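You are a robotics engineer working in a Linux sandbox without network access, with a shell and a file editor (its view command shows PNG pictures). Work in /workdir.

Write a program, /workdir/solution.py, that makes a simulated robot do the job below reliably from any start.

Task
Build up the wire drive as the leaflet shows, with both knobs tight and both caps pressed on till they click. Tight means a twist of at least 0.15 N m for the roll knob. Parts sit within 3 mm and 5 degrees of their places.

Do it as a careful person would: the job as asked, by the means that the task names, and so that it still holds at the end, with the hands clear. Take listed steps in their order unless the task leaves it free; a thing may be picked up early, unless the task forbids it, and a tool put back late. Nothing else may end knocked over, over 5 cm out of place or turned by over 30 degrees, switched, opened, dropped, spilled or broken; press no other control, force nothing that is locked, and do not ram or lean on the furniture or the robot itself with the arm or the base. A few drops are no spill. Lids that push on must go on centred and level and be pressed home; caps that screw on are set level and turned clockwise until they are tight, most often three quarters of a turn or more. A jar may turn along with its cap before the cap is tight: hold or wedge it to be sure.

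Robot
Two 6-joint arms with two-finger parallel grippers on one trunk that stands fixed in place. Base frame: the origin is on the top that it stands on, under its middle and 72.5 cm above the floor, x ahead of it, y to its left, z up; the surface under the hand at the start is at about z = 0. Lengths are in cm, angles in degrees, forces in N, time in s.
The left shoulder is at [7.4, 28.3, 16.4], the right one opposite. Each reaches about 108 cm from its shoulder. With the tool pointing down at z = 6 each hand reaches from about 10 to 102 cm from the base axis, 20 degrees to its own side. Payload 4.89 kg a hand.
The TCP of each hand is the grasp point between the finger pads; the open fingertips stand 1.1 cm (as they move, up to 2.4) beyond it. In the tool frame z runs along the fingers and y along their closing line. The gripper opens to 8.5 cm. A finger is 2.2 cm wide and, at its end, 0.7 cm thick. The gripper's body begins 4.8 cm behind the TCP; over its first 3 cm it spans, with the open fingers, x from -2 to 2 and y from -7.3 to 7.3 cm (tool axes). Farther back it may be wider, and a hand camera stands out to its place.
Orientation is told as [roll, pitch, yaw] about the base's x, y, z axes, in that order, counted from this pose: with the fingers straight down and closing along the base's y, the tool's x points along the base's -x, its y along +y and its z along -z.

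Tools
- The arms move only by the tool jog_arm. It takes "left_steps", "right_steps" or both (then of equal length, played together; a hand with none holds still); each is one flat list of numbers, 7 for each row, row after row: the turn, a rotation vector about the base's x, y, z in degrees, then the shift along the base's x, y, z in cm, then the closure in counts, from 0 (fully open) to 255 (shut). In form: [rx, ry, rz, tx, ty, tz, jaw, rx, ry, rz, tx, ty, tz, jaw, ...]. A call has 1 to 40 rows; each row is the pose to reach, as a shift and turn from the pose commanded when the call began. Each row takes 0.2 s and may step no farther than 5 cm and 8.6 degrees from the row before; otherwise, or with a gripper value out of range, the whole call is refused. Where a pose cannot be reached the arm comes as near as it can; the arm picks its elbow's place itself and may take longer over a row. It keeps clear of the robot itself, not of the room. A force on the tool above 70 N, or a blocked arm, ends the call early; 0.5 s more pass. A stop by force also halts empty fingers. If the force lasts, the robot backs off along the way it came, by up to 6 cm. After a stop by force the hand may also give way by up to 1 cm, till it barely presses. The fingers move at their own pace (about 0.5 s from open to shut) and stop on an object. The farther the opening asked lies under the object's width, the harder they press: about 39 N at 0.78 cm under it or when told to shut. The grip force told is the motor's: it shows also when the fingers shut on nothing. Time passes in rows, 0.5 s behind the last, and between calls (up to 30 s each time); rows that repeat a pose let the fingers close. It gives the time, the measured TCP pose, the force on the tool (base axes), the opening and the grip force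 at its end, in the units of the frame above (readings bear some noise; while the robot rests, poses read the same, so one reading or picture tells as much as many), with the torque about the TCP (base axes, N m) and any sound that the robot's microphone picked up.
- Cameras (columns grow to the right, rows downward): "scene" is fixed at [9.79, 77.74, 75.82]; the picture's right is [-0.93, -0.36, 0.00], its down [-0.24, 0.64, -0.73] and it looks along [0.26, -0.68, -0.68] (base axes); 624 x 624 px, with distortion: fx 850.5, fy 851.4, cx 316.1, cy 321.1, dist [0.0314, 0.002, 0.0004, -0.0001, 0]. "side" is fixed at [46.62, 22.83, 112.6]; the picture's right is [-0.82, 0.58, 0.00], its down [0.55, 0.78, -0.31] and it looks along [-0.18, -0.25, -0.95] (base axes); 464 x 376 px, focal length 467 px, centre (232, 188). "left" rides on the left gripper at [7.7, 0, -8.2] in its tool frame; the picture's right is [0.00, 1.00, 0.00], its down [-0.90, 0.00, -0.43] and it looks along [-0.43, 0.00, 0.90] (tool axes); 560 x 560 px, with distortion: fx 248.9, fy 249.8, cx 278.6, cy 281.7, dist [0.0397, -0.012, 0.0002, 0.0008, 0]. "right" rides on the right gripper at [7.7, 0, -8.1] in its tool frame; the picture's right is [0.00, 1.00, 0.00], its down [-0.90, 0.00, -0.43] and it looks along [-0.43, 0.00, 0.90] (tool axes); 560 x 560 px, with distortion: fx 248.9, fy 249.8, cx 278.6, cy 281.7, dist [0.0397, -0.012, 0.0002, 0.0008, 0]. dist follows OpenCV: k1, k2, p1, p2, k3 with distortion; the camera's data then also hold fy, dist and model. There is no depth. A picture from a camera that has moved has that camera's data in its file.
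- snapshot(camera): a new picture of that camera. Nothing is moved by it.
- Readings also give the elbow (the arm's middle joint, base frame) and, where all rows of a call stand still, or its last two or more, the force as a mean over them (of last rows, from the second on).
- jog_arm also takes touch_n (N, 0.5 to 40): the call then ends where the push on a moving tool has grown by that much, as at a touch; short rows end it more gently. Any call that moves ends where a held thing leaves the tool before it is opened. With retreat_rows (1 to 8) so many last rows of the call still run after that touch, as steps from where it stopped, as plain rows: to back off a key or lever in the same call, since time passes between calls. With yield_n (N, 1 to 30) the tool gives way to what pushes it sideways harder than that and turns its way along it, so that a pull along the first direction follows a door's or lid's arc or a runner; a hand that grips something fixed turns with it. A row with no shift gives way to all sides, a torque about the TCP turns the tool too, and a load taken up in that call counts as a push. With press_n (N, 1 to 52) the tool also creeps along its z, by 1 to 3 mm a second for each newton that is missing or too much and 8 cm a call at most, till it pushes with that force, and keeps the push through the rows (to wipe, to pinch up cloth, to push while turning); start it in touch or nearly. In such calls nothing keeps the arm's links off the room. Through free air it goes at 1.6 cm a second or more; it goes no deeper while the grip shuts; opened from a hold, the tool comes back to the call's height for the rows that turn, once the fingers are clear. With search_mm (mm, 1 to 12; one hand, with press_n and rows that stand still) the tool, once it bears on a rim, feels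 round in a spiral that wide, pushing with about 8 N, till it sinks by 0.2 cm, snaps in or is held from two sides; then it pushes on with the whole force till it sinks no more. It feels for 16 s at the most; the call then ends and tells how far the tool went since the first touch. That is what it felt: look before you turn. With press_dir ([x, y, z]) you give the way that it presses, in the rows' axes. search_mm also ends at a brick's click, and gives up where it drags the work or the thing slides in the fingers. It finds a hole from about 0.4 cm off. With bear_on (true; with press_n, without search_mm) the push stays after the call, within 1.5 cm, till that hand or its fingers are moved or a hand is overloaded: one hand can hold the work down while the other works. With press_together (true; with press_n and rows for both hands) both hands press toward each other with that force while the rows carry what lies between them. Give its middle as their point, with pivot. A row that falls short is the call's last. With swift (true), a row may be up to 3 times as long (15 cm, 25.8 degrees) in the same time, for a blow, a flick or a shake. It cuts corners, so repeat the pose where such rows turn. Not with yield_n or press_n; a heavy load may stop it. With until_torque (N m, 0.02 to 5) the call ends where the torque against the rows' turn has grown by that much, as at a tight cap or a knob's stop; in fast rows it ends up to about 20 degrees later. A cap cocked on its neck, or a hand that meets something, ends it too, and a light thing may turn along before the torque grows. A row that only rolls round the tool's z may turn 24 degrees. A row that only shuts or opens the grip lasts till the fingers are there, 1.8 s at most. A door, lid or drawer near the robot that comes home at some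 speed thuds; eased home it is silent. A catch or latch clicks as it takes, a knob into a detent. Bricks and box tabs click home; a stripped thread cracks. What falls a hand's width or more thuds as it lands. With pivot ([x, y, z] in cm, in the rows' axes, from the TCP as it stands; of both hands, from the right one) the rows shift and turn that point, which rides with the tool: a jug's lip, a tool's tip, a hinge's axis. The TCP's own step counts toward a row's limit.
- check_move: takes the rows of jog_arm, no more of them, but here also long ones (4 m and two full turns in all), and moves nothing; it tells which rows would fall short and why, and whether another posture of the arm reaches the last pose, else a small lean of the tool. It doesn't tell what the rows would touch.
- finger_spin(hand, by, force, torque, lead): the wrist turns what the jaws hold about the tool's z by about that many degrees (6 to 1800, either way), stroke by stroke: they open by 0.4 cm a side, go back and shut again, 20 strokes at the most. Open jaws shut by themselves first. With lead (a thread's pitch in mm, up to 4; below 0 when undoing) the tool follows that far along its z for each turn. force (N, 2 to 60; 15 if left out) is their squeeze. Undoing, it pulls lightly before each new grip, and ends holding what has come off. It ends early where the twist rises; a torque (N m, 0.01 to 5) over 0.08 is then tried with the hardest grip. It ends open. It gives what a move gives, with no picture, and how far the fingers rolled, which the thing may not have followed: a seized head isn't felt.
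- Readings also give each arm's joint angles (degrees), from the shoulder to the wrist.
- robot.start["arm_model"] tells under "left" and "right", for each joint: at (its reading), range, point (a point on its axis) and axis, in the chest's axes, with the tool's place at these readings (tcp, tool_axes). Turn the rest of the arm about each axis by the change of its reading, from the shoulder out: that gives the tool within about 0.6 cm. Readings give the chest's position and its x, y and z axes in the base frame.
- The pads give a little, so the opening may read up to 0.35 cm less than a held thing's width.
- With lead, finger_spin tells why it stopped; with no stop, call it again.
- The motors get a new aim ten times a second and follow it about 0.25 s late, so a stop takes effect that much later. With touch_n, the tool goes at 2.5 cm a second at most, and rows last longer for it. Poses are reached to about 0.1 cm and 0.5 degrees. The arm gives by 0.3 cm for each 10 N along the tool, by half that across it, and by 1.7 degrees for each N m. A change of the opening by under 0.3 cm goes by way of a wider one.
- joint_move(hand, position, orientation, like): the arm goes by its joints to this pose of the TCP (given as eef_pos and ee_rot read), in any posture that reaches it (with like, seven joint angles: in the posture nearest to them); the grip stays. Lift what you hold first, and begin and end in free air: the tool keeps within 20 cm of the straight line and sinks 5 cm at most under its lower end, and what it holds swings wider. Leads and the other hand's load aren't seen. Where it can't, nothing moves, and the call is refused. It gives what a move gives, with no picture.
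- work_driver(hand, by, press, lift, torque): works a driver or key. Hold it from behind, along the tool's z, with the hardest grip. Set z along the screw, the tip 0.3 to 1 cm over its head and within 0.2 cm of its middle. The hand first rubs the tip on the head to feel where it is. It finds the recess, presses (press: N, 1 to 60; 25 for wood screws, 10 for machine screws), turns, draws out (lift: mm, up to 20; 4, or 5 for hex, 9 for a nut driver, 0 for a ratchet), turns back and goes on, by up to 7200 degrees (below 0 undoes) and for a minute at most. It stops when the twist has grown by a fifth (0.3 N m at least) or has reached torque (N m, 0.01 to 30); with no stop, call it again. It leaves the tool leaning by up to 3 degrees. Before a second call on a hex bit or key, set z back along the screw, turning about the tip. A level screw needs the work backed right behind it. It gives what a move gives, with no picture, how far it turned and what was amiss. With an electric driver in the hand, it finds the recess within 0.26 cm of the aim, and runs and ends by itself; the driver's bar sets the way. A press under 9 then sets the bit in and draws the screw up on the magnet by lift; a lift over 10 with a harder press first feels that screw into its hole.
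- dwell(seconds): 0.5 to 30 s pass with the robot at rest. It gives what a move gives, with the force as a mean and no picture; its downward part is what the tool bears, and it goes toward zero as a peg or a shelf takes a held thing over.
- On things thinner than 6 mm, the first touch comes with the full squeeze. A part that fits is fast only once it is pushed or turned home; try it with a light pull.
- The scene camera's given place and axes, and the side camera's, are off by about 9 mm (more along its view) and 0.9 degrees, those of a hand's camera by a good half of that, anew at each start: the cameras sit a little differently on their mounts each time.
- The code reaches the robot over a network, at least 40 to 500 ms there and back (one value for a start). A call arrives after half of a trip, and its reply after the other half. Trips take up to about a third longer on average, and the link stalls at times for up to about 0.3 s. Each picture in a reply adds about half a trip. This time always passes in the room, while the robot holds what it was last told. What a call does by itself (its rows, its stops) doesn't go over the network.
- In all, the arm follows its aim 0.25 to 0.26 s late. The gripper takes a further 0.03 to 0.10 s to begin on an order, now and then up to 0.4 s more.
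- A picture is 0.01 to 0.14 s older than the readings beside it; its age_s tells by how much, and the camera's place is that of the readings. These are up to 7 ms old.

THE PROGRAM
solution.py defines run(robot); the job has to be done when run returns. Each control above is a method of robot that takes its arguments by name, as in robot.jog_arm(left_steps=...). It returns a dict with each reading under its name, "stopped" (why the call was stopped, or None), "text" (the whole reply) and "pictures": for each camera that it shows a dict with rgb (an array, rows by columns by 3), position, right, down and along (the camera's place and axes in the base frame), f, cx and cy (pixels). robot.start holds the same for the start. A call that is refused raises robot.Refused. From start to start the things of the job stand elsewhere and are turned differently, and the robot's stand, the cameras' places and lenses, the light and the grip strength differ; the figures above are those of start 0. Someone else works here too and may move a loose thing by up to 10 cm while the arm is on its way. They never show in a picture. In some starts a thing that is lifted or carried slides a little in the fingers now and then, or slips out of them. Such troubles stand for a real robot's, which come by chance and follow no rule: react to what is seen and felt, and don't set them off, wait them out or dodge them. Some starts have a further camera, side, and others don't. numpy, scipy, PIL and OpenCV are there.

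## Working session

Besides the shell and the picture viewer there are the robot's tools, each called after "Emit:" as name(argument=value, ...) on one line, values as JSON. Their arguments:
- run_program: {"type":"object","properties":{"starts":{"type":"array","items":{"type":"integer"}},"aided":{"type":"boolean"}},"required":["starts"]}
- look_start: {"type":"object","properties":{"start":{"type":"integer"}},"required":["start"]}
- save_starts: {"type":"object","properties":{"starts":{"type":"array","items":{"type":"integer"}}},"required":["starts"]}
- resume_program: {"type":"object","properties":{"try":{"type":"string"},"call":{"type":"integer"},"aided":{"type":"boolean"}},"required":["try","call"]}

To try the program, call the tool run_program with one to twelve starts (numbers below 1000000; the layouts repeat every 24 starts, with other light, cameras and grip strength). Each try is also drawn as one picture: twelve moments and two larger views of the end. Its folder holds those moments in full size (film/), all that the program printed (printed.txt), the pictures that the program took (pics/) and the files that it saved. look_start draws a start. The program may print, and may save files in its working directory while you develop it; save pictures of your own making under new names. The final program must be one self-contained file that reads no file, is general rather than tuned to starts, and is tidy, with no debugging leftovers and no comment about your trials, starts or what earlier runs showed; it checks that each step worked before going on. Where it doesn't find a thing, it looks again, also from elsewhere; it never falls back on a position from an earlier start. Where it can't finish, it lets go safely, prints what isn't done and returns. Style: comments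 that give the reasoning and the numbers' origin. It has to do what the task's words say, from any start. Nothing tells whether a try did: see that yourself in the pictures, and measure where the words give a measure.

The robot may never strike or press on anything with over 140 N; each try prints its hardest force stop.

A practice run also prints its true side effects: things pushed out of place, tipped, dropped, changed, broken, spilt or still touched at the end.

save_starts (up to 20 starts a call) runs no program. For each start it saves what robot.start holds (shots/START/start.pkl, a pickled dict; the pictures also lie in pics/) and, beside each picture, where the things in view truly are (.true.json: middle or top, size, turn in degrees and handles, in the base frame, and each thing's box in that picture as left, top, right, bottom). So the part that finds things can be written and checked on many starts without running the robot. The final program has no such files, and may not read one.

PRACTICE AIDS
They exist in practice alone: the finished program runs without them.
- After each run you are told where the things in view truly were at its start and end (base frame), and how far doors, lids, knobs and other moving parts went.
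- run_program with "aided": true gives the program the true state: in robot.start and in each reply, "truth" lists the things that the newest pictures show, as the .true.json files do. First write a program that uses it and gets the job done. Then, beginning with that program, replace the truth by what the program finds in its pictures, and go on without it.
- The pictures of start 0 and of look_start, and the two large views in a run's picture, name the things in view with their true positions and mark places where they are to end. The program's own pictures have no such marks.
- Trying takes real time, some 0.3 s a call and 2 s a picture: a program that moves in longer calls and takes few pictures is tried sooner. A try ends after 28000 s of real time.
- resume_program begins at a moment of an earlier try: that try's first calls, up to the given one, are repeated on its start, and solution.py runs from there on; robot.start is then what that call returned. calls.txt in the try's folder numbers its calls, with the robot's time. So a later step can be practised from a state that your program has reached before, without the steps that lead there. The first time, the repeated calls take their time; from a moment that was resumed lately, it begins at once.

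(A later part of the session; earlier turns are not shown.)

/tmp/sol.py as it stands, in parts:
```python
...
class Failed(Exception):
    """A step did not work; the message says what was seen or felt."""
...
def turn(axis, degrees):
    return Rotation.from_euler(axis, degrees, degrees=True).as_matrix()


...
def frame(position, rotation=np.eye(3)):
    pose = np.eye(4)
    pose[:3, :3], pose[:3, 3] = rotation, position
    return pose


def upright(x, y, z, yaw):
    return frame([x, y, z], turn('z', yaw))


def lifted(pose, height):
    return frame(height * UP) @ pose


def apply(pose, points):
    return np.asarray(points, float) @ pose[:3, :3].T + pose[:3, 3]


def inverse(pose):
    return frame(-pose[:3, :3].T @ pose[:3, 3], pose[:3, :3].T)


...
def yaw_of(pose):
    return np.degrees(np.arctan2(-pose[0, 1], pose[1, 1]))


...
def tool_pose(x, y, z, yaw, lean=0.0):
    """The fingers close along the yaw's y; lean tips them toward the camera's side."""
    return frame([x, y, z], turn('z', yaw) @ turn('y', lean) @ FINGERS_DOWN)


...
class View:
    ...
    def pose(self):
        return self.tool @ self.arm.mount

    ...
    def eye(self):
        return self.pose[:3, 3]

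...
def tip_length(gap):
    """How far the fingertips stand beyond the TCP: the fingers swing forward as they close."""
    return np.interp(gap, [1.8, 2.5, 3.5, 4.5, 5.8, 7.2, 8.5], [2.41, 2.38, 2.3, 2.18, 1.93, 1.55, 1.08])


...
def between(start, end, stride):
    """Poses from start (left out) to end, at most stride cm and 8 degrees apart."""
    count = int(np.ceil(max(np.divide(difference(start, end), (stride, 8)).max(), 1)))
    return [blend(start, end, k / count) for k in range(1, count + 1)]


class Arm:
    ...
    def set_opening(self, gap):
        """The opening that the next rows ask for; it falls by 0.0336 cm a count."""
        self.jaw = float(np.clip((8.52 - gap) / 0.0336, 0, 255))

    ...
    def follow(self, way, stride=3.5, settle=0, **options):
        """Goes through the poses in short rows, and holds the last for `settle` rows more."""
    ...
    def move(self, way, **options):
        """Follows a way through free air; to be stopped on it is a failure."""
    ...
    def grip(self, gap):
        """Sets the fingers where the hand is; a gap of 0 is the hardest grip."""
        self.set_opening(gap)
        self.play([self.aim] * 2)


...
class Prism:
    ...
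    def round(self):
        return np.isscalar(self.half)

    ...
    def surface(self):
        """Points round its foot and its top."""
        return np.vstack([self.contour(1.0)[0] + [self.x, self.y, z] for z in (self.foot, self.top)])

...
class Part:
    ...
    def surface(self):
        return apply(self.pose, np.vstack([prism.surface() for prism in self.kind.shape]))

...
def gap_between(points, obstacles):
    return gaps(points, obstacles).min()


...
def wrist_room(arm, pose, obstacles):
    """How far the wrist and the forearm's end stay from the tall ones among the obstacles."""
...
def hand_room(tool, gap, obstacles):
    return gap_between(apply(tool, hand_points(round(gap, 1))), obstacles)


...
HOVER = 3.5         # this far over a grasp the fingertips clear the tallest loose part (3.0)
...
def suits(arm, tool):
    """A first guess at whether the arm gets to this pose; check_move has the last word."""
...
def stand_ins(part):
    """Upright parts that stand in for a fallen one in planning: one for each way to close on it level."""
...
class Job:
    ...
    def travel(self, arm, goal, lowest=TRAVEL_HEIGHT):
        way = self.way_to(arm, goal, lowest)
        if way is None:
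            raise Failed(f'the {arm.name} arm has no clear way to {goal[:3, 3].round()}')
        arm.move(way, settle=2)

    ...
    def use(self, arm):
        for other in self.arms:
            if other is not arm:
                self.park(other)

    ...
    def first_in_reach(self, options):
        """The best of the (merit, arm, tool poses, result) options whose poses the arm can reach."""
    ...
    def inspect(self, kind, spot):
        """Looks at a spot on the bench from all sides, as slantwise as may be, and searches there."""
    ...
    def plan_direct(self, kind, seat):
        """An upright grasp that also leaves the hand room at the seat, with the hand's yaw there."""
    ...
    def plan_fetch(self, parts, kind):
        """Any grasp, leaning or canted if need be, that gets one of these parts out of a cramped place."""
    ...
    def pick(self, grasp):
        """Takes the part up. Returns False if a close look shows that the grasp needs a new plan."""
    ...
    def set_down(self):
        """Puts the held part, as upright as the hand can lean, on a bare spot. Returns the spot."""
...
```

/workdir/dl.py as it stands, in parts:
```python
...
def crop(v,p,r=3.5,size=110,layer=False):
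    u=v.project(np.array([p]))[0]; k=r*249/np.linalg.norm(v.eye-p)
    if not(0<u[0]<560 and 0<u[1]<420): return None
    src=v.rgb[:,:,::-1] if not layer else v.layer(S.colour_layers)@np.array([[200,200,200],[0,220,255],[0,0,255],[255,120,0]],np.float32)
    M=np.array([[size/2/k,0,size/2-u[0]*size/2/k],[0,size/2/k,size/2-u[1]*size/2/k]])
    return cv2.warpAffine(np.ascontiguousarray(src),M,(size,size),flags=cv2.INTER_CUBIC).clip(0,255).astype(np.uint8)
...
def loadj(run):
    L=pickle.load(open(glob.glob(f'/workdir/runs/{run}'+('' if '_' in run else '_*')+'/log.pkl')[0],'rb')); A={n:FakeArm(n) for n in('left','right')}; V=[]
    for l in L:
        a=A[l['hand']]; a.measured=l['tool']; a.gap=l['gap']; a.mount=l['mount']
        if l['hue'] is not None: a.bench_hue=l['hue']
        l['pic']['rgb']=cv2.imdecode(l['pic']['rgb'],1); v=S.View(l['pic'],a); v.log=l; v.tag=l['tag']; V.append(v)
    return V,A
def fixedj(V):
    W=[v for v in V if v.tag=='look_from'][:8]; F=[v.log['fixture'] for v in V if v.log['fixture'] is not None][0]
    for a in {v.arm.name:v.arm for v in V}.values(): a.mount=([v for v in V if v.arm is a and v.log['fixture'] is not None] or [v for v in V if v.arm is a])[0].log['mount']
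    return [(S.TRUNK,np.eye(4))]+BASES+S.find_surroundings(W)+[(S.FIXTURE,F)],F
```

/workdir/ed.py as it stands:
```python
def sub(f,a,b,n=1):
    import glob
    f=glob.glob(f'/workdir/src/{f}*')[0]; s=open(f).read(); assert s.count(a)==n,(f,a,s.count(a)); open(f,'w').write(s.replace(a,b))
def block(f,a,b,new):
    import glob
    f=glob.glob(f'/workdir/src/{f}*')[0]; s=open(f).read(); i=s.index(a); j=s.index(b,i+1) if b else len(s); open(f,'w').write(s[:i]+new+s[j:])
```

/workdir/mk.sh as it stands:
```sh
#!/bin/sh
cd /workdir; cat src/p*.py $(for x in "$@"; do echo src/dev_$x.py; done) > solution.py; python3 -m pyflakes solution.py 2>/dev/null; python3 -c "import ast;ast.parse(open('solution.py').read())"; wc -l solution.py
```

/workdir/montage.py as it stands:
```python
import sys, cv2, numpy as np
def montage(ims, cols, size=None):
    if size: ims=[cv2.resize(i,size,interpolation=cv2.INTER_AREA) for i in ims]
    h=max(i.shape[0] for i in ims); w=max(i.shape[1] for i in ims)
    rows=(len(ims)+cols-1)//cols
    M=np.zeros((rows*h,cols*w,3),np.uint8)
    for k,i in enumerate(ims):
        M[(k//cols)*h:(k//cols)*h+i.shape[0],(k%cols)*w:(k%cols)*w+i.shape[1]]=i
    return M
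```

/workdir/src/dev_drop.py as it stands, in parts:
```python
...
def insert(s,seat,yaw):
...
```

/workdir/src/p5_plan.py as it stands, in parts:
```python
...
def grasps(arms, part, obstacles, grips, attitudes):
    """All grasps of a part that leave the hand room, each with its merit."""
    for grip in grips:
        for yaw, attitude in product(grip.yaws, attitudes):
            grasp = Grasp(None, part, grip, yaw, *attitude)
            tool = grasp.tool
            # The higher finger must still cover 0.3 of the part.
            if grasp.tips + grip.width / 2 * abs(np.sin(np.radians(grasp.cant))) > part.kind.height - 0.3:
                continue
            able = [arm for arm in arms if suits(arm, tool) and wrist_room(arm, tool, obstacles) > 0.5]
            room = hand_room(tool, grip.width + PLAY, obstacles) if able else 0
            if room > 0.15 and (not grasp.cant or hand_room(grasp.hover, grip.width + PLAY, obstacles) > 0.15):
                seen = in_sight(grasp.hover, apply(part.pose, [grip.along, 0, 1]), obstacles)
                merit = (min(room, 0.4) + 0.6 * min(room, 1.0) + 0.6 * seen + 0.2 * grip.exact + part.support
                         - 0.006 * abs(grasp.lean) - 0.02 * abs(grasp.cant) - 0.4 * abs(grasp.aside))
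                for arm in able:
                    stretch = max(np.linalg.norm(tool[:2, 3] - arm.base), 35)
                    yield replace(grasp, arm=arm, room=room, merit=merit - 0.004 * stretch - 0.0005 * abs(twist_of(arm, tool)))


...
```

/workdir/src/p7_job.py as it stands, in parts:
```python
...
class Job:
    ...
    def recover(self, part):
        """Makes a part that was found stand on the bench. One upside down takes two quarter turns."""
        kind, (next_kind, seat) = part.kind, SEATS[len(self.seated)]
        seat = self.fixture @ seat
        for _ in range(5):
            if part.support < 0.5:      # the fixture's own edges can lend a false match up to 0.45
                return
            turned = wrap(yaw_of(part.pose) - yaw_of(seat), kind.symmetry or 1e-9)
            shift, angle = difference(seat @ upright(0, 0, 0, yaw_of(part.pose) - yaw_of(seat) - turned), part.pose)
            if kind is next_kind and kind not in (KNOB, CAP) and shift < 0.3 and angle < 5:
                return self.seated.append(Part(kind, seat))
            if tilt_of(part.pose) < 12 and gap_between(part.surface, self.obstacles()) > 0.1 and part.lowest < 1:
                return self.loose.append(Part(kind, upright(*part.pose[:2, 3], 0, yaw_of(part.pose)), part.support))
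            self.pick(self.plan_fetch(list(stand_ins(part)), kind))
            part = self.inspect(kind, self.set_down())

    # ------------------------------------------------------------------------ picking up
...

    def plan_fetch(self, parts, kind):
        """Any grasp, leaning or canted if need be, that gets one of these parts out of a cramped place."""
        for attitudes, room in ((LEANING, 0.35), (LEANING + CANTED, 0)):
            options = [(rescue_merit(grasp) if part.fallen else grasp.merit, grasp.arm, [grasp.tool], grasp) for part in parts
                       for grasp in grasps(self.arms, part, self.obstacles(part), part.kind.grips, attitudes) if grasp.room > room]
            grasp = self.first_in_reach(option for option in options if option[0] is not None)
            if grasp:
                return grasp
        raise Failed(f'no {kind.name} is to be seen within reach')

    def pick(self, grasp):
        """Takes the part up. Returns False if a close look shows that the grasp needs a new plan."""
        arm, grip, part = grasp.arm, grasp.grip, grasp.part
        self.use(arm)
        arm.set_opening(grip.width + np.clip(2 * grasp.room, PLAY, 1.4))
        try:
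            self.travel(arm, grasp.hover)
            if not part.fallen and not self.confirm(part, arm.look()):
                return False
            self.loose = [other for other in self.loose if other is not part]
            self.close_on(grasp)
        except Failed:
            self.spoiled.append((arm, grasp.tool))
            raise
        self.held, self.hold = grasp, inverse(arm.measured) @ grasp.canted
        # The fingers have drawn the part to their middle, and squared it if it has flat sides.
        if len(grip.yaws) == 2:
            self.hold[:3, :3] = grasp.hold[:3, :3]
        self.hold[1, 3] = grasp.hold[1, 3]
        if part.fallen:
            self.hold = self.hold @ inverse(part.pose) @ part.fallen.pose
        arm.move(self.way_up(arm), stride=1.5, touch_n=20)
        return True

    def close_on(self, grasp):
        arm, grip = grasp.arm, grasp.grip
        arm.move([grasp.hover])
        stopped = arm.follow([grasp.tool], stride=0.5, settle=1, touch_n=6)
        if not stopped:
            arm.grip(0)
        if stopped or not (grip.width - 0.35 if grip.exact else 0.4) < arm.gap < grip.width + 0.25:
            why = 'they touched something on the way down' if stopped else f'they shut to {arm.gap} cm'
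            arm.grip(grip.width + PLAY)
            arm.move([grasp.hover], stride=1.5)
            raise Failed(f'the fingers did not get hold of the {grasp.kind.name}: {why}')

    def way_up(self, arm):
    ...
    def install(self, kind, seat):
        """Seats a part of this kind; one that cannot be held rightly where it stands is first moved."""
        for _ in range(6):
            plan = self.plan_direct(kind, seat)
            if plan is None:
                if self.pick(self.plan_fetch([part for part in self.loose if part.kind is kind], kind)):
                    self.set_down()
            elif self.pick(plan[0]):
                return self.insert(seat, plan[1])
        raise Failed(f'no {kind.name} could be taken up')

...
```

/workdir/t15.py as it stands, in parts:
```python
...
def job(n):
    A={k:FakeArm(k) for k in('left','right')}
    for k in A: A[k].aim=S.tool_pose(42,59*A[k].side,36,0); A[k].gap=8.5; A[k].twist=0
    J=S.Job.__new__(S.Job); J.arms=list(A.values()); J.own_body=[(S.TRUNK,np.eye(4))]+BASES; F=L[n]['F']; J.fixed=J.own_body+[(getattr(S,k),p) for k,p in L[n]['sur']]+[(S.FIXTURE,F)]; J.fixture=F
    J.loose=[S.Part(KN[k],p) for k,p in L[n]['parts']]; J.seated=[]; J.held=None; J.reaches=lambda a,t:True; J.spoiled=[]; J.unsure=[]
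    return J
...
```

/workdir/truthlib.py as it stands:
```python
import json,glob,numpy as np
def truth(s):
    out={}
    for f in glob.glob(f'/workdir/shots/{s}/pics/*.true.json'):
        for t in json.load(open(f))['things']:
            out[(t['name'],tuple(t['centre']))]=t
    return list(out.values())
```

```bash
cd /workdir && cp solution.py good_027.py && ls runs/027_start1023 runs/027_start1023/film runs/027_start1015/film && cat tv.sh dv.sh
```

```text
runs/027_start1015/film:
00_0s.png
01_40s.png
02_64s.png
03_115s.png
04_177s.png
05_232s.png
06_323s.png
07_407s.png
08_572s.png
09_854s.png
10_990s.png
11_1154s.png

runs/027_start1023:
calls.txt
film
film.png
pics
printed.txt
solution.py

runs/027_start1023/film:
00_0s.png
01_46s.png
02_79s.png
03_138s.png
04_201s.png
05_290s.png
06_408s.png
07_568s.png
08_748s.png
09_929s.png
10_1091s.png
11_1219s.png
#!/bin/sh
# condensed trace: tv.sh run from to
grep -v "check_move" runs/$1/trace.txt | grep -v "touch_n': 6.*\[\]$" | sed "s/ cpu [0-9.]*//; s/jog_arm //; s/ 0.00|/|/g; s/stopped in row [0-9]* ([a-z]* hand)://; s/  */ /g" | cut -c1-${4:-200} | sed -n "${2:-1},${3:-999}p"
#!/bin/sh
# drop/recovery digest
for r in "$@"; do echo "== $r"; ./tv.sh $r 1 9999 230 | grep "DROP\|inspect\|hunt \|FAILED\|out of reach\|Error\|force on the tool rose\|blocked" | grep -v "\] recover FAILED\|\] survey FAILED\|\] hunt FAILED" | sed 's/array//; s/wire //; s/pressure /p/; s/the fingers did not get hold of/nohold/; s/ | true / T/' | cut -c1-150 | head -${N:-40}; tail -n 3 runs/$r/printed.txt | grep -v Trouble | cut -c1-200; done
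```

View /workdir/runs/027_start1023/film.png

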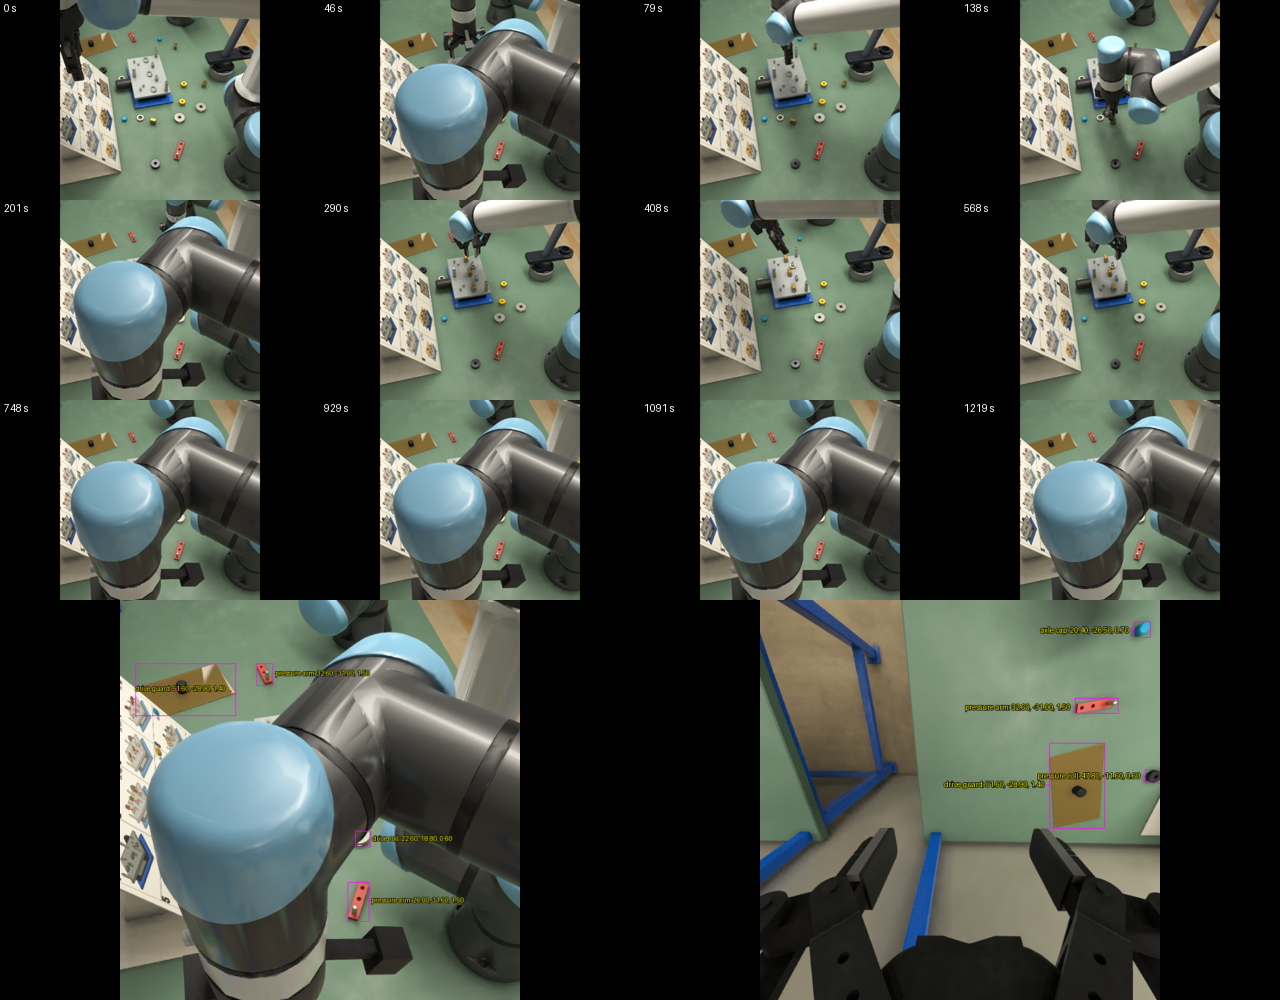

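```bash
cd /workdir && ./mk.sh log; grep -n "snapshot" runs/027_start1023/calls.txt | sed -n 15,32p | tr '\n' ';'; ls runs/027_start1023/pics | head -40 | tr '\n' ' '; grep -l "" runs/*_start{15,39,63}/trace.txt | while read f; do echo $f; grep -A6 "plan_fetch.*spacer" $f | cut -c1-200 | head -8; done
```

```text
1786 solution.py
51:51 83.3 s snapshot;54:54 88.4 s snapshot;59:59 108.5 s snapshot;62:62 116.7 s snapshot;65:65 122.2 s snapshot;72:72 136.8 s snapshot;79:79 149.7 s snapshot;83:83 158.5 s snapshot;88:88 164.2 s snapshot;95:95 177.4 s snapshot;99:99 186.4 s snapshot;105:105 201.7 s snapshot;120:120 228.2 s snapshot;127:127 241.5 s snapshot;131:131 250.6 s snapshot;138:138 266.1 s snapshot;145:145 278.7 s snapshot;149:149 290.0 s snapshot;000_left.json 000_left.png 000_right.json 000_right.png 000_scene.json 000_scene.png 000_side.json 000_side.png 006_left.json 006_left.png 009_left.json 009_left.png 013_left.json 013_left.png 016_left.json 016_left.png 022_right.json 022_right.png 026_right.json 026_right.png 029_right.json 029_right.png 033_right.json 033_right.png 037_right.json 037_right.png 040_right.json 040_right.png 044_right.json 044_right.png 048_right.json 048_right.png 056_left.json 056_left.png 059_left.json 059_left.png 063_left.json 063_left.png 067_left.json 067_left.png runs/016_start39/trace.txt
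[192 267] plan_fetch right roll spacer (40.69 -5.39 0.00|90.7 0.0) w2.6 tool(41.29 -5.72 2.75|-29.3 35.0) room 0.30 cpu 3.3
[200 280]     jog_arm {'touch_n': 6} [41.37, -5.67, 2.77] [0.3, 0.1, -0.7] 3.2 []
[206 287] pick True (40.74 -5.37 0.00|90.7 0.0) gap 2.52 cpu 0.1
[210 295]     jog_arm {'touch_n': 5} [30.5, -20.44, 2.67] [-0.5, -0.3, 0.6] 2.52 ['stopped in row 14 (right hand): touch']
[212 298] set_down (29.89 -20.10 0.00|90.1 0.0) cpu 0.4
[214 298] plan_direct right roll spacer (29.89 -20.10 0.00|90.1 0.0) w2.6 tool(29.89 -20.10 2.55|30.1 0.0) room 3.32 yaw 75 cpu 0.6
[222 309]     jog_arm {'touch_n': 6} [29.74, -20.07, 2.6] [-0.1, -0.6, -0.2] 4.04 []
runs/019_start63/trace.txt
[267 423] plan_fetch right roll spacer (40.74 -5.38 0.00|90.0 0.0) w2.6 tool(40.96 -5.65 2.95|-15.0 20.6) room 0.29 cpu 3.6
[269 429]     jog_arm {} [40.87, -5.92, 6.46] [0.4, 0.1, 0.8] 3.21 ['head pan, tilt: [-1.9, 60.2]']
[271 430]     jog_arm {} [40.87, -5.93, 6.47] [-0.4, -0.3, 0.1] 3.21 ['head pan, tilt: [-1.9, 60.2]']
[272 433]     jog_arm {'touch_n': 6} [40.95, -5.68, 2.91] [0.5, 0.8, 0.5] 3.21 ['head pan, tilt: [-1.9, 60.2]']
[273 434]     jog_arm {} [40.95, -5.69, 2.91] [0.1, 0.0, -0.6] 2.6 ['head pan, tilt: [-1.9, 60.2]']
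[274 436]     jog_arm {'touch_n': 20} [40.84, -5.94, 6.59] [0.2, -1.1, -0.2] 2.6 ['head pan, tilt: [-1.9, 60.2]']
[274 436] pick True (40.71 -5.37 0.00|90.0 0.0) gap 2.60 cpu 0.2
runs/020_start63/trace.txt
[236 383] plan_fetch right roll spacer (40.73 -5.39 0.00|0.1 0.0) w2.6 tool(40.96 -5.66 2.95|-14.9 20.6) room 0.26 cpu 4.1
[238 389]     jog_arm {} [40.87, -5.92, 6.34] [0.1, -0.4, 0.2] 3.2 ['head pan, tilt: [-1.9, 60.2]']
[239 389] pick FAILED a roll spacer is not where it was
[241 396]     jog_arm {} [42.01, -59.03, 36.12] [-0.1, -0.3, -0.2] 3.2 ['head pan, tilt: [-1.9, 60.2]']
[243 398]     jog_arm {} [42.0, 35.93, 31.92] [0.1, -1.0, 0.7] 8.52 ['head pan, tilt: [-1.9, 60.2]']
[246 401]     jog_arm {} [28.01, 35.95, 29.99] [0.7, -0.6, -0.3] 8.52 ['head pan, tilt: [-1.9, 60.2]']
[249 404]     jog_arm {} [23.99, 12.95, 30.04] [-0.7, 0.2, -0.1] 8.52 ['head pan, tilt: [-1.9, 60.2]']grep: runs/*_start15/trace.txt: No such file or directory
```

Emit:
run_program(starts=[1023], aided=true)

```text
start 1023: the program ran to its end; ended at 1386 s after 578 calls; force stops 0; side effects: none; picture: runs/028_start1023/film.png
truly, at the start (base frame, cm): wire guide middle [32.3, 18.6, 1.2], turned 151.0 degrees; wire guide middle [14.6, -19.4, 1.2], turned -110.0 degrees; wire guide middle [8.9, 5.3, 1.2], turned 45.0 degrees; roll spacer middle [36.5, 15.6, 0.4], turned -178.0 degrees; drive roll middle [13.5, 15.8, 0.6], turned -1.0 degrees; pressure arm middle [26.0, 31.6, 1.5], turned -120.0 degrees; pressure roll middle [34.8, 34.7, 0.6], turned 152.0 degrees; roll spacer middle [40.7, -5.4, 0.4], turned 71.0 degrees; drive roll middle [22.6, 18.8, 0.6], turned -176.0 degrees; pressure arm middle [32.6, -31.0, 1.5], turned -81.0 degrees; pressure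 roll middle [47.8, -11.6, 0.6], turned 41.0 degrees; drive guard middle [51.6, -28.9, 1.4], turned -164.0 degrees; roll knob middle [19.8, 12.1, 0.8], turned 173.0 degrees; axle cap middle [42.3, 15.1, 0.7], turned -36.0 degrees; roll knob middle [16.8, 3.5, 0.8], turned -127.0 degrees; axle cap middle [20.4, -26.5, 0.7], turned -147.0 degrees
truly, at the end (base frame, cm): wire guide middle [30.0, 0.0, 7.2], turned 90.0 degrees; wire guide middle [30.0, 8.0, 7.2], turned -90.0 degrees; wire guide middle [30.0, -8.0, 7.2], turned 90.0 degrees; roll spacer middle [27.9, -3.7, 6.4], turned 159.0 degrees; drive roll middle [28.0, -3.7, 7.4], turned 1.0 degrees; pressure arm middle [33.2, 5.6, 7.5], turned 50.0 degrees; pressure roll middle [31.6, -3.7, 7.4], turned 118.0 degrees; roll spacer middle [28.0, 3.7, 6.4], turned 19.0 degrees; drive roll middle [28.0, 3.7, 7.4], turned 176.0 degrees; pressure arm middle [33.2, -5.6, 7.5], turned -50.0 degrees; pressure roll middle [31.6, 3.7, 7.4], turned 17.0 degrees; drive guard middle [30.6, 0.0, 12.0], turned -90.0 degrees; roll knob middle [28.0, -3.7, 8.8], turned 145.0 degrees; axle cap middle [31.6, -3.7, 8.7], turned -59.0 degrees; roll knob middle [28.0, 3.7, 8.8], turned -138.0 degrees; axle cap middle [31.6, 3.7, 8.7], turned -112.0 degrees
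Trouble: the fingers did not get hold of the roll spacer: they shut to 0.56 cm.
Trouble: no roll spacer is to be seen within reach.
Trouble: the left arm did not get through: stopped in row 14 (left hand): the held thing left the tool; the commanded pose is now the measured one.
The wire drive is built up.
seated 16 t 1386.1 calls 578
```

```bash
cd /workdir && sed -n 98,125p runs/027_start1023/calls.txt; ls runs/027_start1023/pics | grep png | sed -n 18,40p | tr '\n' ' '; cat src/p4_find.py | sed -n 150,304p
```

```text
98 186.0 s jog_arm
99 186.4 s snapshot
100 187.4 s check_move
101 194.3 s jog_arm
102 194.8 s check_move
103 195.4 s check_move
104 201.3 s jog_arm
105 201.7 s snapshot
106 203.1 s jog_arm
107 205.6 s jog_arm
108 207.1 s jog_arm
109 209.6 s jog_arm
110 210.6 s check_move
111 211.1 s check_move
112 214.0 s jog_arm
113 217.7 s jog_arm
114 219.2 s jog_arm
115 220.7 s jog_arm
116 221.3 s check_move
117 221.9 s check_move
118 222.5 s check_move
119 227.8 s jog_arm
120 228.2 s snapshot
121 229.7 s jog_arm
122 232.2 s jog_arm
123 233.8 s jog_arm
124 236.3 s jog_arm
125 236.8 s check_move
059_left.png 063_left.png 067_left.png 075_right.png 079_right.png 082_right.png 091_left.png 100_left.png 105_left.png 110_left.png 119_left.png 123_left.png 131_right.png 148_right.png 156_right.png 160_right.png 168_left.png 176_left.png 181_left.png 188_right.png 199_left.png 202_left.png 205_left.png     return found


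def bare_spots(views):
    """Points of a 2 cm grid round which the pictures show 4 cm of bare bench."""
    top = TopView(*WORKSPACE, 0.5)
    bare = cv2.erode((top.section(views, 0.2)[0] < 0.3).astype(np.uint8), np.ones((17, 17)), borderValue=0)
    return top.points[::4, ::4][bare[::4, ::4] > 0]


@dataclass(eq=False)
class Part:
    kind: Kind
    pose: np.ndarray
    support: float = 1.0    # the share of its edges that the pictures bore out
    fallen: 'Part' = None   # the fallen part for which it only stands in
    close_looks: int = 0

    @property
    def body(self):
        return self.kind.shape, self.pose

    @property
    def surface(self):
        return apply(self.pose, np.vstack([prism.surface() for prism in self.kind.shape]))

    @property
    def lowest(self):
        return self.surface[:, 2].min()


def hole_contrast(kind, pose, views):
    """How strongly the pictures change across the rims of a part's holes, at just this pose."""
    strengths = []
    for view in views:
        edges = outline(view, [prism for prism in kind.shape if prism.shows == 'rim'], pose)
        if len(edges):
            across = 0.06 * np.cross(pose[:3, 2], edges[:, 1])
            inner, outer = [sample(view.layer(contrast_image), view.project(edges[:, 0] + way)) for way in (across, -across)]
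            strengths.append(np.sqrt(np.linalg.norm(outer - inner, axis=1)))
    return np.concatenate(strengths).mean() if strengths else 0.0


def coloured_body(kind):
    """What shows of a part by its colour: of steel only the top, as its sides mirror the bench."""
    body = kind.shape[0]
    return replace(body, foot=body.top - 0.1) if kind in (SPACER, DRIVE_ROLL) else body


def locate(kind, pose, views):
    """Finds a part that stands near this pose.

    A guide's outline tells little of its yaw, and a pressure arm's long sides fit anywhere along
    them, so these two are tried from several starts.
    """
    starts = {GUIDE: [upright(0, 0, 0, yaw) for yaw in range(0, 180, 20)],
              LEVER: [upright(x, 0, 0, 0) for x in (0, -1.2, -0.6, 0.6, 1.2)]}.get(kind, [np.eye(4)])
    return max((fit_standing(kind, pose @ start, views) for start in starts), key=lambda part: part.support)


def fit_standing(kind, pose, views, slack=0.5):
    """Fits a part that stands on the bench within about `slack` of this pose."""
    pixels_per_cm = views[0].focal[0] / min(np.linalg.norm(view.eye - pose[:3, 3]) for view in views)
    spread = (slack, slack, 0, 0, 0, 20 * bool(kind.symmetry))
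    pose, _ = fit([coloured_body(kind)], pose, views, spread, np.geomspace(slack * pixels_per_cm + 2, 4, 3), COLOURS)
    if kind is DRIVE_ROLL:      # its outline gives its place; its square hole is tried at every yaw
        pose, _ = fit(kind.shape[:1], pose, views, spread, (2, 1.5))
        pose = max((pose @ upright(0, 0, 0, yaw) for yaw in range(-45, 45, 5)),
                   key=lambda trial: hole_contrast(kind, trial, views))
    return Part(kind, *fit(kind.shape, pose, views, spread, (2, 1.5, 1.5)))


def colour_share(part, views):
    """How much of the part's body has its colour, over all views that show the place."""
    body = part.kind.shape[0]
    ring = apply(part.pose, 0.8 * body.contour(0.5)[0] + 0.8 * body.top * UP)
    coloured = shown = 0.0
    for view in views:
        free = sample(1 - view.layer(finger_mask) - view.hidden, view.project(ring)) > 0.5
        coloured += free @ sample(view.layer(colour_layers), view.project(ring))[:, COLOURS.index(part.kind.colour)]
        shown += free.sum()
    return coloured / max(shown, 1)


def shows_at(part, views):
    """Whether the pictures show the part at its pose.

    Where a part sits, over 0.4 of its edge points lie on edges, and on an empty seat fewer, but
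    for a guide's pocket, which only the colour tells from the guide.
    """
    pose, support = fit(part.kind.shape, part.pose, views, (0.12, 0.12, 0, 0, 0, 1.5), (3.5, 2.5, 2, 1.5))
    return support > 0.4 and colour_share(part, views) > 0.4 and difference(pose, part.pose)[0] < 0.4


def clearest_views(middle, radius, views):
    """The three nearest views that show bench all round this spot, so that nothing hides it."""
    angles = np.radians(range(0, 360, 10))
    ring = middle + (radius + 1.0) * np.c_[np.cos(angles), np.sin(angles), 0 * angles]
    rated = []
    for view in views:
        pixels = view.project(np.vstack([middle, ring]))
        shown = sample(1 - view.layer(finger_mask) - view.hidden, pixels) > 0.5
        bench = shown & (sample(view.layer(colour_layers), pixels).sum(1) < 0.5)
        slant = view.eye - middle
        if shown[0] and bench[1:].mean() > 0.4:
            rated.append((bench[1:].mean() ** 2 * slant[2] / (slant @ slant), view))
    rated.sort(key=lambda entry: -entry[0])
    return [view for rating, view in rated[:3] if rating > 0.5 * rated[0][0]]


def identify(view, blob, views):
    """The standing part that best explains a blob of one view, judged by all views."""
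    pixels = np.argwhere(blob)[:, ::-1]
    amounts = view.layer(colour_layers)[blob].sum(0)
    shares = dict(zip(COLOURS, amounts / amounts.sum()))
    trials = []
    for kind in KINDS:
        body = coloured_body(kind)
        level = (body.foot + body.top) / 2
        (x, y), sides, yaw = cv2.minAreaRect(view.on_level(pixels, level)[:, :2].astype(np.float32))
        yaw += 90 * (sides[1] > sides[0])
        # Brass that mirrors a lamp looks white. A slantwise look lengthens a part by its height.
        share = shares[kind.colour] + 0.5 * shares['grey'] * (kind is GUIDE)
        size = 2 * np.max(body.half)
        if share < 0.3 or not 0.6 * size < max(sides) < 1.2 * size + 1.5 * body.top:
            continue
        clear = clearest_views(np.array([x, y, level]), size / 2, views) or [view]
        turns = (0, 180) if kind.symmetry == 360 else (0,)
        parts = [locate(kind, upright(x, y, 0, yaw + extra), clear) for extra in turns]
        trials.append(max(parts, key=lambda part: hole_contrast(kind, part.pose, clear) if kind is GUARD else part.support))
    return max(trials, key=lambda part: part.support, default=None)


def find_parts(views, fixed):
    """The loose parts that stand on the bench; `fixed` lists the (shape, pose) of all else.

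    A part is a patch of its own amid the bench's green in at least one view.
    """
    parts = []
    for view in views:
        view.hidden = body_mask(view, fixed)
    for view in views:
        unexplained = view.layer(finger_mask) + view.hidden + body_mask(view, [part.body for part in parts]) == 0
        patches = (view.layer(colour_layers).sum(2) > 0.5) & unexplained
        count, labels, stats, middles = cv2.connectedComponentsWithStats(patches.astype(np.uint8))
        for k in range(1, count):
            spot = view.on_level(middles[k], 1.0)[0]
            ray = view.eye - spot
            area = stats[k, cv2.CC_STAT_AREA] * (ray @ view.pose[:3, 2] / view.focal[0]) ** 2
            if 1.5 < area < 350 and np.hypot(*ray[:2]) < 1.3 * ray[2] and gap_between(spot[None], fixed) > 0.5:
                part = identify(view, labels == k, views)
                if part and part.support > 0.55 and colour_share(part, views) > 0.5:
                    if gap_between(part.pose[None, :3, 3], fixed + [other.body for other in parts]) > 0.5:
                        parts.append(part)
    return parts
```

```bash
cd /workdir && ./tv.sh 028_start1023 20 75 230; cat > t38.py <<'E'
from dl import *
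V,A=loadj('028_start1023'); fixed,F=fixedj(V)
print([(k,v.log['call'],v.tag) for k,v in enumerate(V) if 100<v.log['call']<135], F[:3,3])
ims=[]
for k,v in enumerate(V):
    if v.log['call']<260:
        c=crop(v,np.array([40.7,-5.2,.5]),r=5,size=240)
        if c is not None and np.linalg.norm(v.eye-[40.7,-5.4,0])<22:
            cv2.putText(c,'%d %d'%(k,v.log['call']),(2,14),0,.5,(255,255,255),1); ims.append(c)
ims=ims[:15]; ims+=[ims[0]*0]*(-len(ims)%5)
cv2.imwrite('v/a.png',np.vstack([np.hstack(ims[i:i+5]) for i in range(0,len(ims),5)]))
E
python3 t38.py
```

```text
[96 175] {'touch_n': 20} [14.65, -19.21, 7.31] [0.3, 0.3, -0.8] 1.21 []
[96 175] pick True (14.61 -19.42|68.6 0.0) gap 1.21
[100 183] {'touch_n': 5} [30.09, -19.68, 3.67] [-0.6, 0.4, 0.7] 1.21 [' touch']
[102 186] set_down [ 29.9 -19.9 1. ]
[104 186] plan_direct right wire guide (29.95 -19.92|60.2 0.0) w2.0 tool(29.95 -19.92 3.30|-29.8 0.0) room 3.81 yaw -0
[111 201] {'touch_n': 20} [30.01, -19.95, 7.0] [0.4, -0.2, -0.4] 2.02 []
[111 201] pick True (29.94 -19.96|58.8 0.0) gap 2.02
[114 206] look 24 held err(tool) [ 0.07 -0. 0.02] yaw 0 tilt 1
[114 206] check_hold sup 0.94 diff 0.01 1.3
[115 211] {'touch_n': 10} [30.07, 8.02, 9.22] [-0.7, -1.3, 4.5] 2.02 []
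[118 215] shows_at sup 0.90 diff 0.00 0.3
[118 215] insert SEATED 3
[122 224] plan_direct left roll spacer (36.57 15.61|127.8 0.0) w2.6 tool(36.57 15.61 2.55|-67.2 0.0) room 1.30 yaw -90
[129 239] {'touch_n': 20} [36.46, 15.62, 6.26] [0.4, 0.4, -0.9] 2.56 []
[129 239] pick True (36.53 15.67|127.8 0.0) gap 2.56
[132 244] look 27 held err(tool) [ 0. 0.01 -0.04] yaw 0 tilt 0
[132 244] check_hold sup 0.64 diff 0.04 1.3
[133 251] {'touch_n': 10} [27.93, -3.74, 8.57] [-0.7, 1.6, 8.0] 2.56 []
[136 255] shows_at sup 0.66 diff 0.07 0.0
[136 255] insert SEATED 4
[136 255] plan_direct none
[139 266] plan_fetch right roll spacer (40.73 -5.37|90.6 0.0) w2.6 tool(40.96 -5.64 2.95|-14.4 20.6) room 0.27
[147 283] pick FAILED the fingers did not get hold of the roll spacer: they shut to 0.56 cm
[201 373] survey F(30.77 0.00|-0.1 0.0) 12 loose [('cap', 20, -26, 0.59)]
[201 373] plan_direct none
[201 373] plan_fetch FAILED no roll spacer is to be seen within reach
[261 491] inspect [ 20.4 -26.8 0.6] axle cap mid[ 20.4 -26.5 0.7] tilt 7 sup 0.80 | true (array([-0., -0., 0.]), 0)
[261 491] hunt axle cap mid[ 20.4 -26.5 0.7] tilt 7 sup 0.80 | true (array([-0., -0., 0.]), 0)
[261 491] recover ok
[261 491] survey F(30.77 0.00|-0.1 0.0) 12 loose []
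[261 491] plan_direct none
[264 503] plan_fetch left roll spacer (41.37 -4.24|35.5 0.0) w2.6 tool(41.87 -4.93 2.58|-54.5 20.0) room 0.20
[271 521] {'touch_n': 20} [41.96, -4.83, 6.21] [-0.4, 0.4, 0.8] 2.53 []
[271 521] pick True (41.35 -4.23|35.5 0.0) gap 2.53
[275 531] {'touch_n': 5} [36.76, 23.51, 2.69] [0.3, 0.2, 0.5] 2.53 [' touch']
[277 534] set_down [36. 23.9 1. ]
[279 534] plan_direct left roll spacer (36.00 23.94|60.4 0.0) w2.6 tool(36.00 23.94 2.55|-14.6 0.0) room 5.94 yaw -60
[286 548] {'touch_n': 20} [35.99, 23.9, 6.23] [0.1, -0.7, 0.2] 2.58 []
[286 548] pick True (36.04 24.02|60.4 0.0) gap 2.58
[288 552] {} [28.07, 3.6, 14.69] [0.3, -0.7, -0.6] 0.0 ['heard: thud', ' the held thing left the tool; the commanded pose is now the measured one']
[288 552] insert FAILED the left arm did not get through: the held thing left the tool; the commanded pose is now the measured one
[340 636] survey F(30.77 0.00|-0.1 0.0) 12 loose []
[342 636] plan_direct left roll spacer (32.95 13.78|130.1 0.0) w2.6 tool(32.95 13.78 2.55|-94.9 0.0) room 1.00 yaw -105
[349 655] {'touch_n': 20} [33.01, 13.72, 6.23] [-0.3, 0.3, -0.2] 2.61 []
[349 655] pick True (32.93 13.76|130.1 0.0) gap 2.61
[352 658] look 82 held err(tool) [ 0.05 0.05 -0.07] yaw 0 tilt 180
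[352 658] check_hold sup 0.75 diff 0.05 1.2
[353 666] {'touch_n': 10} [27.94, 3.7, 8.6] [-0.7, -0.4, 0.8] 2.61 [' touch']
[356 669] shows_at sup 0.76 diff 0.03 0.0
[356 669] insert SEATED 5
[360 676] plan_direct right pressure arm (32.60 -31.03|-81.6 0.0) w1.8 tool(32.80 -32.41 2.59|-81.6 0.0) room 6.30 yaw -50
[367 691] {'touch_n': 20} [32.79, -32.43, 6.22] [1.0, 0.2, -0.7] 1.8 []
[367 691] pick True (32.56 -31.03|-81.6 0.0) gap 1.80
[370 696] check_hold sup 0.81 diff 0.07 3.2
[371 703] {'touch_n': 10} [34.16, -6.73, 8.53] [-0.7, -0.4, 0.5] 1.8 [' touch']
[374 706] shows_at sup 0.81 diff 0.05 0.1
[(23, 107, 'pick'), (24, 114, 'check_hold'), (25, 118, 'insert'), (26, 125, 'pick'), (27, 132, 'check_hold')] [30.77  0.    0.  ]
```

View /workdir/v/a.png

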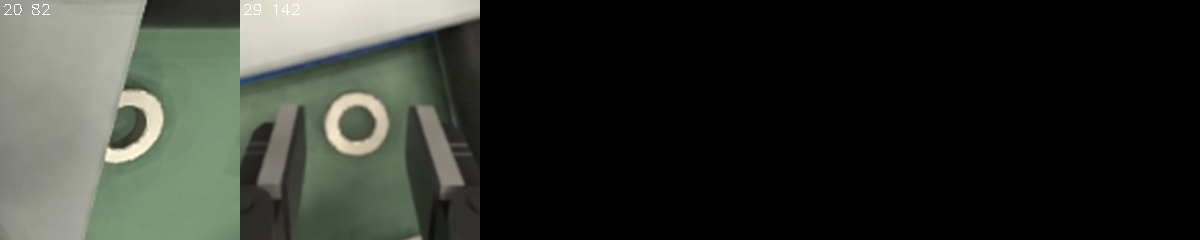

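```bash
cd /workdir && cat > t39.py <<'E'
from t15 import *
from multiprocessing import Pool
def cover(g):
    # lowest height at which the higher pad's edge crosses the part's axis
    s=abs(np.sin(np.radians(g.lean))); hold=g.hold; T=S.inverse(hold); tip=S.tip_length(g.grip.width)
    c=S.apply(T,[[-1.1,0,tip],[1.1,0,tip]]); low=c[:,2].min()
    ax=S.apply(hold,[[g.grip.along,0,z] for z in np.arange(0,3,.01)]); ins=(abs(ax[:,0])<1.1+.15)&(ax[:,2]<tip)
    z0=np.arange(0,3,.01)[ins][0] if ins.any() else 9
    return g.part.kind.height-z0-g.grip.width/2*abs(np.sin(np.radians(g.cant))),low
def D(g): return '%s %s rel%s yaw %d lean %d cant %d aside %.1f room %.2f cover %.2f low %.2f'%(g.arm.name,g.part.kind.name,(g.part.pose[:2,3]-g.F[:2,3]).round(1),S.yaw_of(g.tool),g.lean,g.cant,g.aside,g.room,*cover(g))
def one(n):
    J=job(n); o=[]
    for kind,seat in S.SEATS:
        seat=J.fixture@seat; p=J.plan_direct(kind,seat)
        if p:
            g=p[0]; g.F=J.fixture
            if g.room<.4: o.append('tight '+D(g))
        else:
            try:
                g=J.plan_fetch([p for p in J.loose if p.kind is kind],kind); g.F=J.fixture
                if g.room<.5 or g.cant or g.aside: o.append('FETCH '+D(g))
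            except S.Failed:
                g=None; o.append('NONE '+kind.name)
        J.loose.remove(g.part if g else [p for p in J.loose if p.kind is kind][0])
        J.seated.append(S.Part(kind,seat))
    return n,o
if __name__=='__main__':
    for n,o in Pool(os.cpu_count()).map(one,[int(a) for a in sys.argv[1:]] or range(24)):
        for x in o: print(n,x)
E
nproc; time python3 t39.py
```

```text
2
2 FETCH left wire guide rel[10.3  3.6] yaw -71 lean 0 cant -12 aside 0.6 room 0.40 cover 1.37 low 0.90
3 tight right wire guide rel[ 3.7 13.6] yaw 71 lean 0 cant 0 aside 0.0 room 0.35 cover 1.49 low 0.90
14 tight left pressure arm rel[ 7.3 14.2] yaw 129 lean 0 cant 0 aside 0.0 room 0.33 cover 2.81 low 0.18
14 FETCH left axle cap rel[10.9  4.4] yaw -110 lean -25 cant 0 aside 0.0 room 0.36 cover 0.82 low 0.40
15 FETCH right roll spacer rel[ 9.9 -5.4] yaw -19 lean 20 cant 5 aside -0.6 room 0.44 cover 0.15 low 0.15
20 FETCH right axle cap rel[-11.7  -5.6] yaw 90 lean 20 cant -12 aside 0.0 room 1.44 cover 0.47 low 0.55
real	1m12.970s
user	2m12.769s
sys	0m0.290s
```

```bash
cd /workdir && cp -r src src_bak4 && python3 - <<'E'
from ed import *
block('p5','''    @property
    def hold(self):''','''    @property
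    def tool(self):''','''    @property
    def back(self):
        """How far from the pads' middle the part is taken. They are 2.2 wide: leaning, their low corners take it."""
        return 0.83 * np.clip(self.lean / 30, -1, 1) + self.aside

    @property
    def rise(self):
        """How far over those corners the fingertips pass the part's axis."""
        return (1.1 * np.sign(self.lean) - self.back) * np.sin(np.radians(self.lean))

    @property
    def top(self):
        """The part's height where it is taken."""
        return max(prism.top for prism in self.part.kind.shape if abs(prism.x - self.grip.along) < np.max(prism.half))

    @property
    def cover(self):
        """How much of the part's side the higher finger covers."""
        return self.top - self.tips - abs(self.rise) - self.grip.width / 2 * abs(np.sin(np.radians(self.cant)))

    @property
    def hold(self):
        """The part's pose in the tool frame."""
        tips = tool_pose(self.grip.along, 0, self.tips + self.rise, self.yaw, self.lean)
        return inverse(tips @ frame([self.back, 0, -tip_length(self.grip.width)]))

    @property
    def canted(self):
        """The part's pose, turned by the cant about the middle of what the pads cover."""
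        pivot = upright(self.grip.along, 0, (self.tips + self.top) / 2, self.yaw)
        return self.part.pose @ pivot @ frame(np.zeros(3), turn('x', self.cant)) @ inverse(pivot)

''')
sub('p5','''            tool = grasp.tool
            # The higher finger must still cover 0.3 of the part.
            if grasp.tips + grip.width / 2 * abs(np.sin(np.radians(grasp.cant))) > part.kind.height - 0.3:
                continue
''','''            if grasp.cover < 0.3 or abs(grasp.back) > 1.0:      # the hand's place is only sure to 0.1
                continue
            tool = grasp.tool
''')
sub('p5','''                merit = (min(room, 0.4) + 0.6 * min(room, 1.0) + 0.6 * seen + 0.2 * grip.exact + part.support
                         - 0.006''','''                merit = (min(room, 0.4) + 0.6 * min(room, 1.0) + min(grasp.cover, 0.5) + 0.6 * seen + 0.2 * grip.exact
                         + part.support - 0.006''')

sub('p7','''            self.pick(self.plan_fetch(list(stand_ins(part)), kind))
            part = self.inspect(kind, self.set_down())
''','''            grasp = self.plan_fetch(list(stand_ins(part)))
            part = self.inspect(kind, self.set_down() if grasp and self.pick(grasp) else self.draw_out([part], kind))
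''')
sub('p7','def plan_fetch(self, parts, kind):','def plan_fetch(self, parts):')
sub('p7','''                return grasp
        raise Failed(f'no {kind.name} is to be seen within reach')
''','''                return grasp
        return None

    def plan_drag(self, parts):
        """The part, the arm, the tool's pose on the part's top, and the shift that takes the part most clear."""
        options = []
        for part in parts:
            obstacles, points = self.obstacles(part), part.surface
            top = points[points[:, 2] > points[:, 2].max() - 0.1].mean(0)
            shift = max((frame(turn('z', way) @ [3, 0, 0]) for way in range(0, 360, 15)), key=lambda shift: sum(
                gap_between(apply(pose, points), obstacles) for pose in between(np.eye(4), shift, 0.5)))
            for arm, yaw, lean in product(self.arms, range(0, 360, 15), (0, 20, 45)):
                tool = tool_pose(*top, yaw, lean) @ frame([1.1 * bool(lean), 0, -tip_length(0)])
                if part.lowest < 1 and suits(arm, tool):
                    room = min(min(hand_room(pose, 0, obstacles), wrist_room(arm, pose, obstacles))
                               for pose in between(tool, shift @ tool, 1) + [tool])
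                    if room > 0.4:
                        options.append((min(room, 1.5) - 0.02 * lean, arm, [tool, shift @ tool], (part, arm, tool, shift)))
        return self.first_in_reach(options)

    def draw_out(self, parts, kind):
        """Draws a part that no grasp gets at out of its corner, under the shut fingertips. Returns where to."""
        plan = self.plan_drag(parts)
        if plan is None:
            raise Failed(f'no {kind.name} is to be seen within reach')
        part, arm, tool, shift = plan
        self.spoiled.append((arm, tool))        # should it stay where it is, another way is tried next
        self.use(arm)
        arm.set_opening(0)
        self.travel(arm, lifted(tool, HOVER))
        found = arm.follow([lifted(tool, -0.6)], stride=0.3, settle=1, touch_n=4) and arm.measured[2, 3] < tool[2, 3] + 0.4
        if found:
            arm.follow([shift @ arm.aim], stride=0.3, press_n=6, press_dir=[0, 0, -1])
        arm.move([lifted(arm.aim, HOVER)], stride=1.5)
        if not found:
            raise Failed(f'the fingertips did not come down on the {kind.name}')
        part.pose = shift @ part.pose
        return np.r_[part.surface[:, :2].mean(0), 1.0]
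''')
block('p7','''            plan = self.plan_direct(kind, seat)
            if plan is None:''','''        raise Failed(f'no {kind.name} could be taken up')''','''            parts, plan = [part for part in self.loose if part.kind is kind], self.plan_direct(kind, seat)
            grasp = plan[0] if plan else self.plan_fetch(parts)
            if grasp is None:
                self.draw_out(parts, kind)
            elif self.pick(grasp):
                if plan:
                    return self.insert(seat, plan[1])
                self.set_down()
''')
E
sed -i 's/g=J.plan_fetch(\[p for p in J.loose if p.kind is kind\],kind); g.F/g=J.plan_fetch([p for p in J.loose if p.kind is kind]); g.F/; s/except S.Failed:/except AttributeError:/' t39.py; time python3 t39.py; cat src/dev_drop.py
```

```text
2 FETCH left wire guide rel[10.3  3.6] yaw -71 lean 0 cant -12 aside 0.6 room 0.40 cover 1.37 low 0.90
3 tight right wire guide rel[ 3.7 13.6] yaw 71 lean 0 cant 0 aside 0.0 room 0.35 cover 1.49 low 0.90
14 tight left pressure arm rel[ 7.3 14.2] yaw 129 lean 0 cant 0 aside 0.0 room 0.33 cover 2.81 low 0.18
14 FETCH left axle cap rel[10.9  4.4] yaw -110 lean -25 cant 0 aside 0.0 room 0.36 cover 0.82 low 0.40
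15 FETCH right roll spacer rel[ 9.9 -5.4] yaw -64 lean 60 cant 0 aside 0.0 room 0.15 cover 0.38 low 0.18
20 FETCH right axle cap rel[-11.7  -5.6] yaw 90 lean 20 cant -12 aside 0.0 room 1.44 cover 0.47 low 0.55

_insert=Job.insert; DONE=set()
def insert(s,seat,yaw):
    n=len(s.seated); arm=s.held.arm; kind=s.held.kind
    rng=np.random.default_rng([n,int(abs(s.robot.start['left_eef_pos'][0]*1e4+s.robot.start['right_eef_pos'][1]*1e2))])
    if n in DONE or rng.random()>DROP_P(n): return _insert(s,seat,yaw)
    DONE.add(n); mode=rng.choice(['way','plate','tumble'],p=DROP_MODES)
    if mode=='way':
        way=s.way_to(arm,lifted(seating(kind,seat,s.hold,yaw),kind.lead_in+1.6)); poses=[arm.aim]
        for p in way: poses+=between(poses[-1],p,3.5)
        poses=poses[1:41]; k=int(rng.integers(2,len(poses))); rows=arm.rows(poses[:k+3]); arm.set_opening(arm.gap+1.5)
        for i in range(k,len(rows)//7): rows[7*i+6]=arm.jaw
        arm.read(s.robot.jog_arm(**{arm.name+'_steps':rows})); arm.aim=arm.measured.copy(); arm.grip(arm.gap+1)
    else:
        for _ in range(40):
            if mode=='plate': p=apply(s.fixture,[rng.uniform(-6,6),rng.uniform(-10,10),16.5]); lean=0
            else: p=np.r_[arm.base+turn('z',arm.side*rng.uniform(-25,5))[:2,0]*rng.uniform(33,42),rng.uniform(7,12)]; lean=rng.uniform(45,60)
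            g=tool_pose(*p,rng.uniform(-60,60),lean)
            if wrist_room(arm,g,s.obstacles())>2 and hand_room(g,arm.gap+1.5,s.obstacles())>1.5 and s.way_to(arm,g): break
        s.travel(arm,g); arm.grip(arm.gap+1.5)
    s.robot.dwell(seconds=1.5); note('=== DROP',n,kind.name,mode,P(arm.aim)); STATE['rel']=STATE['calls']
    raise Failed('test drop')
Job.insert=insert
DROP_P=lambda n:{5:.8,11:.7,15:.9}.get(n,.08)
DROP_MODES=[.55,.3,.15]
real	1m15.319s
user	2m19.472s
sys	0m0.303s
```

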